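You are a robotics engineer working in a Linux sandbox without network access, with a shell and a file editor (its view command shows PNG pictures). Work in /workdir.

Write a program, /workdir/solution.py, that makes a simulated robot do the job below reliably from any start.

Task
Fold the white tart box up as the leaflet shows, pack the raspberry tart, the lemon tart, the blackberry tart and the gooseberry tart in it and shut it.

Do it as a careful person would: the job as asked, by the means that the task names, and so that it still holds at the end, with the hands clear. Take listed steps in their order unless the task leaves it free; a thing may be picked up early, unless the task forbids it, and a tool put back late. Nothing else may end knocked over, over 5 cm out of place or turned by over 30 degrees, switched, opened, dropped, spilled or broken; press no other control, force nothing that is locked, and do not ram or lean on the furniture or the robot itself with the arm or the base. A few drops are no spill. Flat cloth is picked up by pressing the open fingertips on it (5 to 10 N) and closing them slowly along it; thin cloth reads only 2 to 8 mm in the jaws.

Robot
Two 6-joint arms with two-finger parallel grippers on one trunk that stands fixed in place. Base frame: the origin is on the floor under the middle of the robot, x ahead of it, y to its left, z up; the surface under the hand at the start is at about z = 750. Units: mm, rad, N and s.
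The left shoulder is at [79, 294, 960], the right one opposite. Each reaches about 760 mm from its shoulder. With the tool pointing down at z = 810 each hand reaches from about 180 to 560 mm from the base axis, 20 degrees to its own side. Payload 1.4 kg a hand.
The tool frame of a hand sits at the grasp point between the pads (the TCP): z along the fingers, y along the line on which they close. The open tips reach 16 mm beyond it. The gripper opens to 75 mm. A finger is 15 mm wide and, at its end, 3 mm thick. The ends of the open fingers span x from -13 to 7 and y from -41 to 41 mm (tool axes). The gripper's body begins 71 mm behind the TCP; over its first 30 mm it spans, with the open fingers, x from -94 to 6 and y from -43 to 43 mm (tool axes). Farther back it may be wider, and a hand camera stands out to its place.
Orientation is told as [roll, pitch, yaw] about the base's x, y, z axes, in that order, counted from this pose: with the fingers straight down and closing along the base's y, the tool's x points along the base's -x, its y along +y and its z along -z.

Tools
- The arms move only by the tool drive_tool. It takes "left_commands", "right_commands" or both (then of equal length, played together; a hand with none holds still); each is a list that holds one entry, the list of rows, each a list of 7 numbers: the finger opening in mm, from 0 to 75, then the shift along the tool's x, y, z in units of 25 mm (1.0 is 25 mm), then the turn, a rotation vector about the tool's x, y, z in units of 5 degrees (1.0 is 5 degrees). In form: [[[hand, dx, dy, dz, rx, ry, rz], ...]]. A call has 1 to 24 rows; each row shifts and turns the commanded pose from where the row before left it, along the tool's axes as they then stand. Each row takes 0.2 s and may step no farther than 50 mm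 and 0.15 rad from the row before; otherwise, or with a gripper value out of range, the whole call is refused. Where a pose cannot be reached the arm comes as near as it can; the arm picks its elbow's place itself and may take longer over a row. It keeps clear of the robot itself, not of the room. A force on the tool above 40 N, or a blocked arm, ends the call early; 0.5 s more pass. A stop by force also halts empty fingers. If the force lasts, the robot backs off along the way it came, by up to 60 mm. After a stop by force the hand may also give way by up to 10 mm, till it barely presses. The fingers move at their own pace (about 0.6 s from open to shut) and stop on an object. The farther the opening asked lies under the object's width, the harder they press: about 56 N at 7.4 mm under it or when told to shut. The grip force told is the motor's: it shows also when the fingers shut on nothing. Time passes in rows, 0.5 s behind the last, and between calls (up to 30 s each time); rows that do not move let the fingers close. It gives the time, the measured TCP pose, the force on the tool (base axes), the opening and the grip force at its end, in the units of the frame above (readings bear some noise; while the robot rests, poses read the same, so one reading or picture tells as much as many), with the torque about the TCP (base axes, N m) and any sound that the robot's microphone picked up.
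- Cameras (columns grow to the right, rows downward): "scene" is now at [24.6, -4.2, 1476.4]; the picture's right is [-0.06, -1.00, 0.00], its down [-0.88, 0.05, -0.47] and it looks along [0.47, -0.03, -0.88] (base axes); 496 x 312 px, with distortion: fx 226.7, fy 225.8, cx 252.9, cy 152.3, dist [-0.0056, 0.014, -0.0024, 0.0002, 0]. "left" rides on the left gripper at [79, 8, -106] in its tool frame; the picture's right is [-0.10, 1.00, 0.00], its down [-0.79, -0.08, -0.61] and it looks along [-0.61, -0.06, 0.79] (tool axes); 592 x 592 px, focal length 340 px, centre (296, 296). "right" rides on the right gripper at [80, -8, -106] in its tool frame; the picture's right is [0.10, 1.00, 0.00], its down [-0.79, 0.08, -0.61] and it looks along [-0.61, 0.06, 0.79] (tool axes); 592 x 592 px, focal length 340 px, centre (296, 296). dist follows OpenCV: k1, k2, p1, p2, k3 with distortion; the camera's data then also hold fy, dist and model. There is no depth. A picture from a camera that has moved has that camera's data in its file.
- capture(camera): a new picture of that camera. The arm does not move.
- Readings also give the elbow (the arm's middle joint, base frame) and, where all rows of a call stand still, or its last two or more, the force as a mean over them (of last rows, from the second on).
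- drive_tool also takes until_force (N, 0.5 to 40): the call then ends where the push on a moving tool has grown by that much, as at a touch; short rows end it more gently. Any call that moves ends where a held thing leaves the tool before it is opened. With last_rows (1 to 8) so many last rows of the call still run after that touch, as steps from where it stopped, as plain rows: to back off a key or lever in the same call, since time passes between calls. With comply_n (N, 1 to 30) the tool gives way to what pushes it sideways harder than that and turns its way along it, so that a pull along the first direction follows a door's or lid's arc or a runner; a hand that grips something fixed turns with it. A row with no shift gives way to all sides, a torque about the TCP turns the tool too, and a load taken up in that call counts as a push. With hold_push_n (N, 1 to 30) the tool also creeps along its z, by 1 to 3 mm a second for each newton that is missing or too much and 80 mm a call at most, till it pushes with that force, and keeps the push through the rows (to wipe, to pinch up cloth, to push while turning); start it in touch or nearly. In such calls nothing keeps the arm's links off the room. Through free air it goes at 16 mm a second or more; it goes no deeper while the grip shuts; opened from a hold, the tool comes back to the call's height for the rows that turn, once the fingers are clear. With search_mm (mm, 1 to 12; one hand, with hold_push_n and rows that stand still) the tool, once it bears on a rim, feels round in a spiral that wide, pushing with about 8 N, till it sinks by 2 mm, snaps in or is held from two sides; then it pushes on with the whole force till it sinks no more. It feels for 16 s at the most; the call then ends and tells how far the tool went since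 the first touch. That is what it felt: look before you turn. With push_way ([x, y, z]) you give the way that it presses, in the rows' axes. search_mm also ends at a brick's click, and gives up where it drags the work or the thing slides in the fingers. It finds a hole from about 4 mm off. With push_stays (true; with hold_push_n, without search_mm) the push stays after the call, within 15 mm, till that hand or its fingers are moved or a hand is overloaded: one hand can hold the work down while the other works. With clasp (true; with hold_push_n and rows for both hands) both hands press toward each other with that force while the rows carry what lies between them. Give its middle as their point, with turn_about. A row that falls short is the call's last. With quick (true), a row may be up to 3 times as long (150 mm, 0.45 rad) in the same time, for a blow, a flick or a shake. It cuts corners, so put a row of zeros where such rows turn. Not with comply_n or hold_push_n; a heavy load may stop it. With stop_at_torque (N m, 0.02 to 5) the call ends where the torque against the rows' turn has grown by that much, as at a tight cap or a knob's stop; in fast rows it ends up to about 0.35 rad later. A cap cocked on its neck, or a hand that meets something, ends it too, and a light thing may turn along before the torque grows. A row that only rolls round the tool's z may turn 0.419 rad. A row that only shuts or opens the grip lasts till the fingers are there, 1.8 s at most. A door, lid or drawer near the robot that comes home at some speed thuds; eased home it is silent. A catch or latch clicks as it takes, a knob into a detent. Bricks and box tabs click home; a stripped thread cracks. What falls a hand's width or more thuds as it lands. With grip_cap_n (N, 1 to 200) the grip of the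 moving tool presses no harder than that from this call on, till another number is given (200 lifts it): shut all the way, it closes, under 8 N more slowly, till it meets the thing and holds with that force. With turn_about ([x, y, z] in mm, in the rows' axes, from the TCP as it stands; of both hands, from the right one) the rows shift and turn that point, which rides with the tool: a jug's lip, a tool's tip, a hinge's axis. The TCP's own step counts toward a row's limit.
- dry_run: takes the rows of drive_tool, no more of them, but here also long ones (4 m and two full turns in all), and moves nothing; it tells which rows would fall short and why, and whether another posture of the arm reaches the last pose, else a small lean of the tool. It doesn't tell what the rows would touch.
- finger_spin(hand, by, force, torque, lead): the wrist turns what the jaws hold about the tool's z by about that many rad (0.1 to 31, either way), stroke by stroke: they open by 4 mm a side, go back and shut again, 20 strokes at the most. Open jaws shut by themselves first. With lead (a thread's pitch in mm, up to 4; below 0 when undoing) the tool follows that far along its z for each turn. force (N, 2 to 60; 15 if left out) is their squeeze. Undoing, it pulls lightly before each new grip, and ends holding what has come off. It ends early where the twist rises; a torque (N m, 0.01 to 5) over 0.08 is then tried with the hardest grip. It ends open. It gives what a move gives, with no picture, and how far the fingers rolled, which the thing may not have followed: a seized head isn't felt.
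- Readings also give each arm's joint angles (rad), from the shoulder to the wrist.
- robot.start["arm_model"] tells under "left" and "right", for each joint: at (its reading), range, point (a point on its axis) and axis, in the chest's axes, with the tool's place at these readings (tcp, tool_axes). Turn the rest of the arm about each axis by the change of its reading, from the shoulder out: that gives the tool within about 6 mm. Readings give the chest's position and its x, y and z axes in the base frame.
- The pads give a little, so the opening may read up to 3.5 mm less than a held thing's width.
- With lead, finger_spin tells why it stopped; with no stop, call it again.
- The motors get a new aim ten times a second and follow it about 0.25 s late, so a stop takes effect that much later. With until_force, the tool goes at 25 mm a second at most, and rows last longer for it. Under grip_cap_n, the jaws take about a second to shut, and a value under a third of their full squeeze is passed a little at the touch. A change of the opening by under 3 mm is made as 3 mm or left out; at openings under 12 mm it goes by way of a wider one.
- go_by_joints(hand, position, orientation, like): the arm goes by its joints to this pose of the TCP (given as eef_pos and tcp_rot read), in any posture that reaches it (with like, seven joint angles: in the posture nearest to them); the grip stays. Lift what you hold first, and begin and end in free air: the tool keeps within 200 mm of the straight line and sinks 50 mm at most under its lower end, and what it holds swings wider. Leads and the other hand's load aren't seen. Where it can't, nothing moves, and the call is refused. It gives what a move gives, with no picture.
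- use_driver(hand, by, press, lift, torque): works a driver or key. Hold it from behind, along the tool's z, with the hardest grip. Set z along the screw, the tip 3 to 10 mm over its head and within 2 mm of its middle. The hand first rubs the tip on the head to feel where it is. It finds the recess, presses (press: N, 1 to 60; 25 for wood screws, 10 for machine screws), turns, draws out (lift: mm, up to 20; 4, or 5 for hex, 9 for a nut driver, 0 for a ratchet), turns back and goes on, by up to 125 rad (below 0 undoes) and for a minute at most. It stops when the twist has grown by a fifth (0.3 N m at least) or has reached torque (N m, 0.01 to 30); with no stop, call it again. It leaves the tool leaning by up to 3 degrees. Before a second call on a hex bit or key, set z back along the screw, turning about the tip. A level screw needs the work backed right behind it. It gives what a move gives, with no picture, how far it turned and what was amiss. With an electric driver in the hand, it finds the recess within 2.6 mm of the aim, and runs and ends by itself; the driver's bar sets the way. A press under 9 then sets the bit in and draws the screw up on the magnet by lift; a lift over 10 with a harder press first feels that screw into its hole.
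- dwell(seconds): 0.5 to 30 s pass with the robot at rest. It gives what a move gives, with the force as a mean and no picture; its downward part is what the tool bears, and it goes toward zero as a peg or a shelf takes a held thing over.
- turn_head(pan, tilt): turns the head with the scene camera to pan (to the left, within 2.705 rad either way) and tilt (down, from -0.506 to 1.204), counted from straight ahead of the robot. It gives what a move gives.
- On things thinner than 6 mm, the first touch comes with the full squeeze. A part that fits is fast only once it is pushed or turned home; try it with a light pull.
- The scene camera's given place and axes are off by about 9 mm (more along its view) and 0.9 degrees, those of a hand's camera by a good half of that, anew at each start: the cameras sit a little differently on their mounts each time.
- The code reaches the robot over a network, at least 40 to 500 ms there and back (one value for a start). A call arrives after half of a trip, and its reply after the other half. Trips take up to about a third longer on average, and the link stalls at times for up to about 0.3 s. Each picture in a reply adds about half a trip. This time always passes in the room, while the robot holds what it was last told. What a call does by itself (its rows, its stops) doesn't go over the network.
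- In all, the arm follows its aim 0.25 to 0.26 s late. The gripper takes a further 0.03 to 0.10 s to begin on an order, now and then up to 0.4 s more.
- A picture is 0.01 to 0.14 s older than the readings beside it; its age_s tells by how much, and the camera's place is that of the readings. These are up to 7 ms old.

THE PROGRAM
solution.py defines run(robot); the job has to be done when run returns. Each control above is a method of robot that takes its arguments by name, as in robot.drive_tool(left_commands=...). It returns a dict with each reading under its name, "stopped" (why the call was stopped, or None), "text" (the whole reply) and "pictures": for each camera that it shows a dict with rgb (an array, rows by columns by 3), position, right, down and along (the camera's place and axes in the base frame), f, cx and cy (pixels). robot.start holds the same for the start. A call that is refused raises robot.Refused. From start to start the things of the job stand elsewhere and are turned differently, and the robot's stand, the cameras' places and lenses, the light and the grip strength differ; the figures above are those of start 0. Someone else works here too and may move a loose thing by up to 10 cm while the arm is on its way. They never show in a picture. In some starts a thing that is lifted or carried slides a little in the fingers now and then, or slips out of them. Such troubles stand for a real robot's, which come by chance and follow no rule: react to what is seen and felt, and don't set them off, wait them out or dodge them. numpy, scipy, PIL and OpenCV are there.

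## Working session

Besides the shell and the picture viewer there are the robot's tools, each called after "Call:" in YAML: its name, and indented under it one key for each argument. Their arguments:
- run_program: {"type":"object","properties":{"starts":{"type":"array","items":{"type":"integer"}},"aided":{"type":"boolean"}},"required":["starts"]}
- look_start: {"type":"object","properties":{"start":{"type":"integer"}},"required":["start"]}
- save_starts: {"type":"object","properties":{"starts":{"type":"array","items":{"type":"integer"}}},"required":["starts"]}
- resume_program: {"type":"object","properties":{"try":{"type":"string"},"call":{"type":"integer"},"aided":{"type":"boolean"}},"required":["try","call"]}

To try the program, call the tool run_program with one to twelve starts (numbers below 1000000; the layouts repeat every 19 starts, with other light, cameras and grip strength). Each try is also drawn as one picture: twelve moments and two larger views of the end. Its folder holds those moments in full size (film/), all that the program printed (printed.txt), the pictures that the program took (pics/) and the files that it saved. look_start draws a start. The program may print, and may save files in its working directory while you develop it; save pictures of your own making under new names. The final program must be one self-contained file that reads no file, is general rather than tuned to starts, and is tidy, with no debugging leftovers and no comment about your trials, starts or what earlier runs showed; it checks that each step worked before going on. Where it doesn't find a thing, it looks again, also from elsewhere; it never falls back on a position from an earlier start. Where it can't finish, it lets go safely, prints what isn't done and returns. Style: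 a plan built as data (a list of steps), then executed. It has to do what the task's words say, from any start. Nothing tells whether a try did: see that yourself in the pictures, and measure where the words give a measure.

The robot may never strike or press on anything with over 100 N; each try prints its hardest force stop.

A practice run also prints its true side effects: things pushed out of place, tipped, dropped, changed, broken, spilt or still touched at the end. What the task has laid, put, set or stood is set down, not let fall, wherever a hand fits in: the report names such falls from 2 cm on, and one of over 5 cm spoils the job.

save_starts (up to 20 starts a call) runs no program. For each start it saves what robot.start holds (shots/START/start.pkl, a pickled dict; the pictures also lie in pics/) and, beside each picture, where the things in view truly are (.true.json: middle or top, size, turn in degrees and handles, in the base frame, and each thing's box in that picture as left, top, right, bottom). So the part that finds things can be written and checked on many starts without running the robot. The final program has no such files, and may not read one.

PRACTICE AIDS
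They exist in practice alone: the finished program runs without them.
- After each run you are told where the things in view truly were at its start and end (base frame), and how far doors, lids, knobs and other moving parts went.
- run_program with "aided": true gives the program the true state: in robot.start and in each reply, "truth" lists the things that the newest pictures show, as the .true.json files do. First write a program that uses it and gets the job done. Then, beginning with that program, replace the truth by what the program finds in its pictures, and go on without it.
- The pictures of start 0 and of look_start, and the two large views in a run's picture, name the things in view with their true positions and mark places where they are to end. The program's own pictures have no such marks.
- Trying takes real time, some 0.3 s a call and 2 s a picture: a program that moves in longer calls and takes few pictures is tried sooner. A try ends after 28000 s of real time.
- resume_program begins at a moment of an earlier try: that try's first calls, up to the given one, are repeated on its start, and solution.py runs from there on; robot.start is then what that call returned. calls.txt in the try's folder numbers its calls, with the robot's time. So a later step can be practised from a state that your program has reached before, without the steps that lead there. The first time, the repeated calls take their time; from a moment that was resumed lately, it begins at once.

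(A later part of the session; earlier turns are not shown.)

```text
truly, parts that move: white tart box right front ear turns from 90 (shut) to 0 (open) degrees: -0 at the start, -35.3 to 138.9 on the way, 89.6 at the end; white tart box front wall turns from 90 (shut) to 0 (open) degrees: -0 at the start, -1.2 to 90.5 on the way, 89.5 at the end; white tart box wall top turns from 90 (shut) to 0 (open) degrees: -0 at the start, -0.1 to 106 on the way, 79.7 at the end; white tart box inner wall turns from 90 (shut) to 0 (open) degrees: 0 at the start, 0 to 110.5 on the way, 99.3 at the end; white tart box right side turns from 90 (shut) to 0 (open) degrees: 0 at the start, 0 to 149.9 on the way, 90.8 at the end; white tart box left front ear turns from 90 (shut) to 0 (open) degrees: -0 at the start, -35.6 to 139.9 on the way, 89.6 at the end; white tart box left side turns from 90 (shut) to 0 (open) degrees: 0 at the start, 0 to 150 on the way, 90.9 at the end; white tart box right back ear turns from 90 (shut) to 0 (open) degrees: 0 at the start, -35.9 to 149.2 on the way, 89.5 at the end
stand one side up: stopped in row 11 (right hand): the force on the tool passed its limit at 40 N (the readings are from after the stop); the commanded pose is now the measured one
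The box is folded, packed and shut.

start 150: the program ran to its end; ended at 1467 s after 555 calls; force stops 0; side effects: none; picture: runs/132_start150/film.png
truly, at the start (base frame, mm): white tart box middle [457.0, -79.0, 751.0], turned -172.0 degrees; raspberry tart middle [543.0, 308.0, 763.0], turned -175.0 degrees; white tart box inside top [457.0, -81.0, 753.0], turned -172.0 degrees; lemon tart middle [458.0, 300.0, 763.0], turned -175.0 degrees; blackberry tart middle [551.0, 222.0, 763.0], turned -175.0 degrees; gooseberry tart middle [465.0, 215.0, 763.0], turned -175.0 degrees; white tart box right side middle [347.0, -95.0, 751.0], turned to 0.0 degrees (shut 90.0, open 0.0); white tart box right front ear middle [330.0, 21.0, 751.0], turned to -0.0 degrees (shut 90.0, open 0.0); white tart box inner wall middle [432.0, 91.0, 751.0], turned to 0.0 degrees (shut 90.0, open 0.0); small baking sheet middle [504.0, 261.0, 755.0], turned -175.0 degrees; white tart box right back ear middle [364.0, -210.0, 751.0], turned to 0.0 degrees (shut 90.0, open 0.0); white tart box front wall middle [440.0, 36.0, 751.0], turned to -0.0 degrees (shut 90.0, open 0.0); white tart box wall top middle [436.0, 64.0, 751.0], turned to -0.0 degrees (shut 90.0, open 0.0); white tart box back wall middle [474.0, -194.0, 751.0], turned to -0.0 degrees (shut 90.0, open 0.0); white tart box left front ear middle [550.0, 53.0, 751.0], turned to -0.0 degrees (shut 90.0, open 0.0); white tart box right lid wing middle [391.0, -322.0, 751.0], turned to 0.0 degrees (shut 90.0, open 0.0)
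truly, at the end (base frame, mm): white tart box middle [395.0, -124.0, 751.0], turned 178.0 degrees; raspberry tart middle [428.0, -164.0, 762.0], turned -173.0 degrees; white tart box inside top [395.0, -125.0, 753.0], turned 178.0 degrees; lemon tart middle [361.0, -156.0, 762.0], turned -174.0 degrees; blackberry tart middle [428.0, -95.0, 762.0], turned 97.0 degrees; gooseberry tart middle [365.0, -94.0, 762.0], turned -173.0 degrees; white tart box right back ear middle [334.0, -210.0, 775.0], turned to 89.5 degrees (shut 90.0, open 0.0); white tart box back wall middle [392.0, -216.0, 776.0], turned to 87.6 degrees (shut 90.0, open 0.0); white tart box right lid wing middle [316.0, -126.0, 778.0], turned to 97.8 degrees (shut 90.0, open 0.0); white tart box right side middle [309.0, -121.0, 776.0], turned to 91.2 degrees (shut 90.0, open 0.0); small baking sheet middle [504.0, 261.0, 755.0], turned -175.0 degrees; white tart box lid middle [395.0, -131.0, 797.0], turned to 94.5 degrees (shut 90.0, open 0.0); white tart box left lid wing middle [474.0, -131.0, 778.0], turned to 97.7 degrees (shut 90.0, open 0.0); white tart box left side middle [481.0, -127.0, 776.0], turned to 91.0 degrees (shut 90.0, open 0.0); white tart box wall top middle [398.0, -35.0, 801.0], turned to 80.0 degrees (shut 90.0, open 0.0); white tart box lid flap middle [398.0, -44.0, 774.0], turned to 85.2 degrees (shut 90.0, open 0.0)
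truly, parts that move: white tart box right side turns from 90 (shut) to 0 (open) degrees: 0 at the start, 0 to 147.3 on the way, 91.2 at the end; white tart box right front ear turns from 90 (shut) to 0 (open) degrees: -0 at the start, -26.8 to 139.3 on the way, 89.6 at the end; white tart box inner wall turns from 90 (shut) to 0 (open) degrees: 0 at the start, 0 to 110.7 on the way, 99 at the end; white tart box right back ear turns from 90 (shut) to 0 (open) degrees: 0 at the start, -27.2 to 148.1 on the way, 89.5 at the end; white tart box front wall turns from 90 (shut) to 0 (open) degrees: -0 at the start, -4 to 90.5 on the way, 89.5 at the end; white tart box wall top turns from 90 (shut) to 0 (open) degrees: -0 at the start, -0.3 to 108.9 on the way, 80 at the end; white tart box back wall turns from 90 (shut) to 0 (open) degrees: -0 at the start, -3.3 to 90.5 on the way, 87.6 at the end; white tart box left front ear turns from 90 (shut) to 0 (open) degrees: -0 at the start, -36.2 to 140.3 on the way, 89.6 at the end
The box is folded, packed and shut.
```

```bash
cd /workdir; for s in 132 133 135 137 139 141 143 145 147 148 149 150; do echo "$s $(grep '^== end' runs/132_start$s/log.txt)"; done; for s in 135 137 141 147; do echo; echo "--- $s"; sed -n '/^== 14/,/^== 15/p' runs/132_start$s/log.txt | grep -v '^ #' | cut -c1-170; done
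```

```text
132 == end #614 t1618 B[368,-160,-7] BW88 FBe89 FFe90 FL85 FS90 FW90 FWg99 IW99 LID95 NBe89 NFe90 NS90 NW98 WT80
133 == end #527 t1428 B[393,-138,-9] BW88 FBe90 FFe90 FL86 FS91 FW90 FWg98 IW99 LID94 NBe90 NFe90 NS91 NW97 WT80
135 == end #574 t1728 B[338,-68,16] BW88 FBe89 FFe90 FL85 FS90 FW90 FWg99 IW99 LID95 NBe90 NFe90 NS91 NW96 WT81
137 == end #685 t1877 B[397,-134,-10] BW88 FBe90 FFe90 FL86 FS91 FW90 FWg98 IW99 LID93 NBe90 NFe90 NS90 NW93 WT80
139 == end #556 t1574 B[440,-202,-8] BW88 FBe90 FFe90 FL85 FS90 FW90 FWg98 IW98 LID95 NBe90 NFe90 NS90 NW97 WT80
141 == end #630 t1854 B[369,-119,-6] BW88 FBe90 FFe90 FL86 FS90 FW90 FWg98 IW99 LID94 NBe90 NFe90 NS91 NW97 WT80
143 == end #702 t2093 B[392,-78,-3] BW88 FBe90 FFe90 FL85 FS91 FW90 FWg99 IW99 LID94 NBe90 NFe90 NS91 NW97 WT80
145 == end #584 t1548 B[456,-147,-10] BW88 FBe90 FFe90 FL85 FS91 FW90 FWg98 IW99 LID94 NBe90 NFe90 NS92 NW98 WT80
147 == end #575 t1497 B[390,-124,1] BW88 FBe90 FFe90 FL84 FS91 FW90 FWg97 IW97 LID95 NBe89 NFe90 NS90 NW98 WT83
148 == end #594 t1755 B[420,-169,1] BW88 FBe90 FFe90 FL85 FS92 FW90 FWg98 IW99 LID95 NBe89 NFe90 NS90 NW97 WT80
149 == end #646 t1699 B[366,-109,7] BW88 FBe90 FFe90 FL86 FS91 FW90 FWg99 IW99 LID93 NBe90 NFe90 NS91 NW97 WT80
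150 == end #555 t1467 B[395,-124,-2] BW88 FBe90 FFe90 FL85 FS91 FW90 FWg98 IW99 LID94 NBe90 NFe90 NS91 NW98 WT80

--- 135
== 14 fold the flap in #385 t1207 B[445,-158,-20] BW31 FBe87 FFe90 FS90 FW90 FWg99 IW99 LID-2 NBe88 NFe90 NS91 NW96 WT80
* best_place [457,-160,-20]->[457,-160,-20] hint(410, -130, 0) worth[19] space47 
* choose right comfort33 cost1 flap al0 lean36 f1 
? #387 locate failed r25 B[445,-158,-20] BW31 FBe87 FFe90 FS90 FW90 FWg99 IW99 LID-2 NBe88 NFe90 NS91 NW96 WT80
!! fold the flap in: the box is not where it should be
= #391 scene r140 share0.92 len1556 moved[0,3,1] err[12,2,1] cam[0,0,0] FL=-0/1
= #393 hand r20 share0.94 len1184 moved[2,1,-2] err[14,3,0] cam[0,0,2] FL=3/1
* best_place [459,-155,-20]->[459,-155,-20] hint(410, -130, 0) worth[18] space46 
* choose right comfort21 cost2 flap al0 lean48 f1 
= #396 hand r25 share1.00 len232 moved[1,16,-1] err[15,19,-1] cam[0,-1,-1]
= #405 hand r45 share0.95 len1348 moved[11,-13,0] err[14,0,1] cam[0,0,2] LID=-1/-1 FL=67/63
== 15 set the box ready #405 t1273 B[458,-151,-22] BW34 FBe87 FFe90 FL63 FS90 FW90 FWg99 IW99 NBe87 NFe90 NS91 NW96 WT80

--- 137
== 14 fold the flap in #510 t1454 B[413,-110,-11] BW32 FBe88 FFe90 FS91 FW90 FWg98 IW99 LID-3 NBe88 NFe90 NS90 NW93 WT80
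* best_place [400,-110,-11]->[400,-110,-11] hint(410, -130, 0) worth[19] space95 
* choose right comfort21 cost1 flap al0 lean24 f1 
= #513 hand r25 share0.86 len332 moved[-21,-23,-1] err[-34,-23,-1] cam[1,1,0]
!! fold the flap in: the box is not where it should be
= #517 scene r140 share0.94 len1812 moved[-2,4,1] err[-15,5,1] cam[0,0,0] FL=32/1
= #519 hand r20 share0.88 len1328 moved[1,-3,-1] err[-13,2,0] cam[0,0,1] FL=22/1
* best_place [400,-108,-11]->[400,-108,-11] hint(410, -130, 0) worth[19] space95 
* choose right comfort54 cost1 flap al0 lean24 f1 
= #521 hand r25 share0.94 len940 moved[4,0,1] err[-9,1,2] cam[0,0,2] FL=20/1
= #530 hand r45 share0.94 len1596 moved[-13,5,0] err[-13,1,0] cam[0,0,2] LID=-3/-2 FL=70/65
== 15 set the box ready #530 t1512 B[404,-105,-9] BW31 FBe88 FFe90 FL65 FS91 FW90 FWg98 IW99 LID-2 NBe88 NFe90 NS90 NW93 WT80

--- 141
== 14 fold the flap in #457 t1390 B[365,-85,-5] BW30 FBe88 FFe90 FS90 FW90 FWg98 IW99 LID-3 NBe88 NFe90 NS91 NW97 WT80
* best_place [364,-91,-4]->[364,-91,-4] hint(410, -130, 0) worth[19] space72 
* choose right comfort23 cost1 flap al0 lean36 f1 
? #460 locate failed r25 B[365,-85,-5] BW30 FBe88 FFe90 FS90 FW90 FWg98 IW99 LID-3 NBe88 NFe90 NS91 NW97 WT80
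!! fold the flap in: the box is not where it should be
= #464 scene r140 share0.99 len1908 moved[0,4,0] err[-1,-2,0] cam[0,0,0] FL=0/1
= #466 hand r20 share0.95 len1128 moved[-2,0,0] err[-3,-1,0] cam[0,0,1] FL=2/1
* best_place [362,-86,-5]->[362,-86,-5] hint(410, -130, 0) worth[18] space77 
* choose right comfort22 cost1 flap al0 lean36 f1 
= #468 hand r25 share0.97 len468 moved[-1,-1,-1] err[-5,-2,-1] cam[0,0,-1]
= #477 hand r45 share0.98 len1748 moved[16,-5,-1] err[-1,-6,0] cam[0,0,2] LID=0/-2 FL=65/66
== 15 set the box ready #477 t1454 B[377,-87,-7] BW31 FBe88 FFe90 FL66 FS90 FW90 FWg98 IW99 LID-2 NBe88 NFe90 NS91 NW97 WT80

--- 147
== 14 fold the flap in #365 t1019 B[446,-226,-19] BW30 FBe88 FFe90 FS91 FW90 FWg97 IW98 LID-3 NBe87 NFe90 NS91 NW98 WT81
* best_place [444,-228,-19]->[444,-228,-19] hint(410, -130, 0) worth[17] space59 
* choose right comfort31 cost3 flap al-45 lean36 f1 
? #368 locate failed r25 B[446,-226,-19] BW30 FBe88 FFe90 FS91 FW90 FWg97 IW98 LID-3 NBe87 NFe90 NS91 NW98 WT81
!! fold the flap in: the box is not where it should be
= #372 scene r140 share0.86 len1556 moved[6,-1,1] err[4,-3,1] cam[0,0,0] FL=0/0
= #374 hand r20 share0.95 len1352 moved[1,0,-1] err[5,-3,-1] cam[0,0,0] FL=4/0
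* best_place [451,-229,-20]->[451,-229,-20] hint(410, -130, 0) worth[17] space47 
* choose right comfort23 cost1 flap al0 lean36 f1 
= #377 hand r25 share0.97 len256 moved[3,-1,-1] err[9,-3,-2] cam[0,0,-2]
= #386 hand r45 share0.97 len1580 moved[9,-5,-1] err[4,-4,0] cam[0,0,4] LID=-1/-2 FL=69/64
== 15 set the box ready #386 t1076 B[459,-231,-21] BW31 FBe88 FFe90 FL64 FS91 FW90 FWg97 IW98 LID-2 NBe87 NFe90 NS91 NW98 WT81
```

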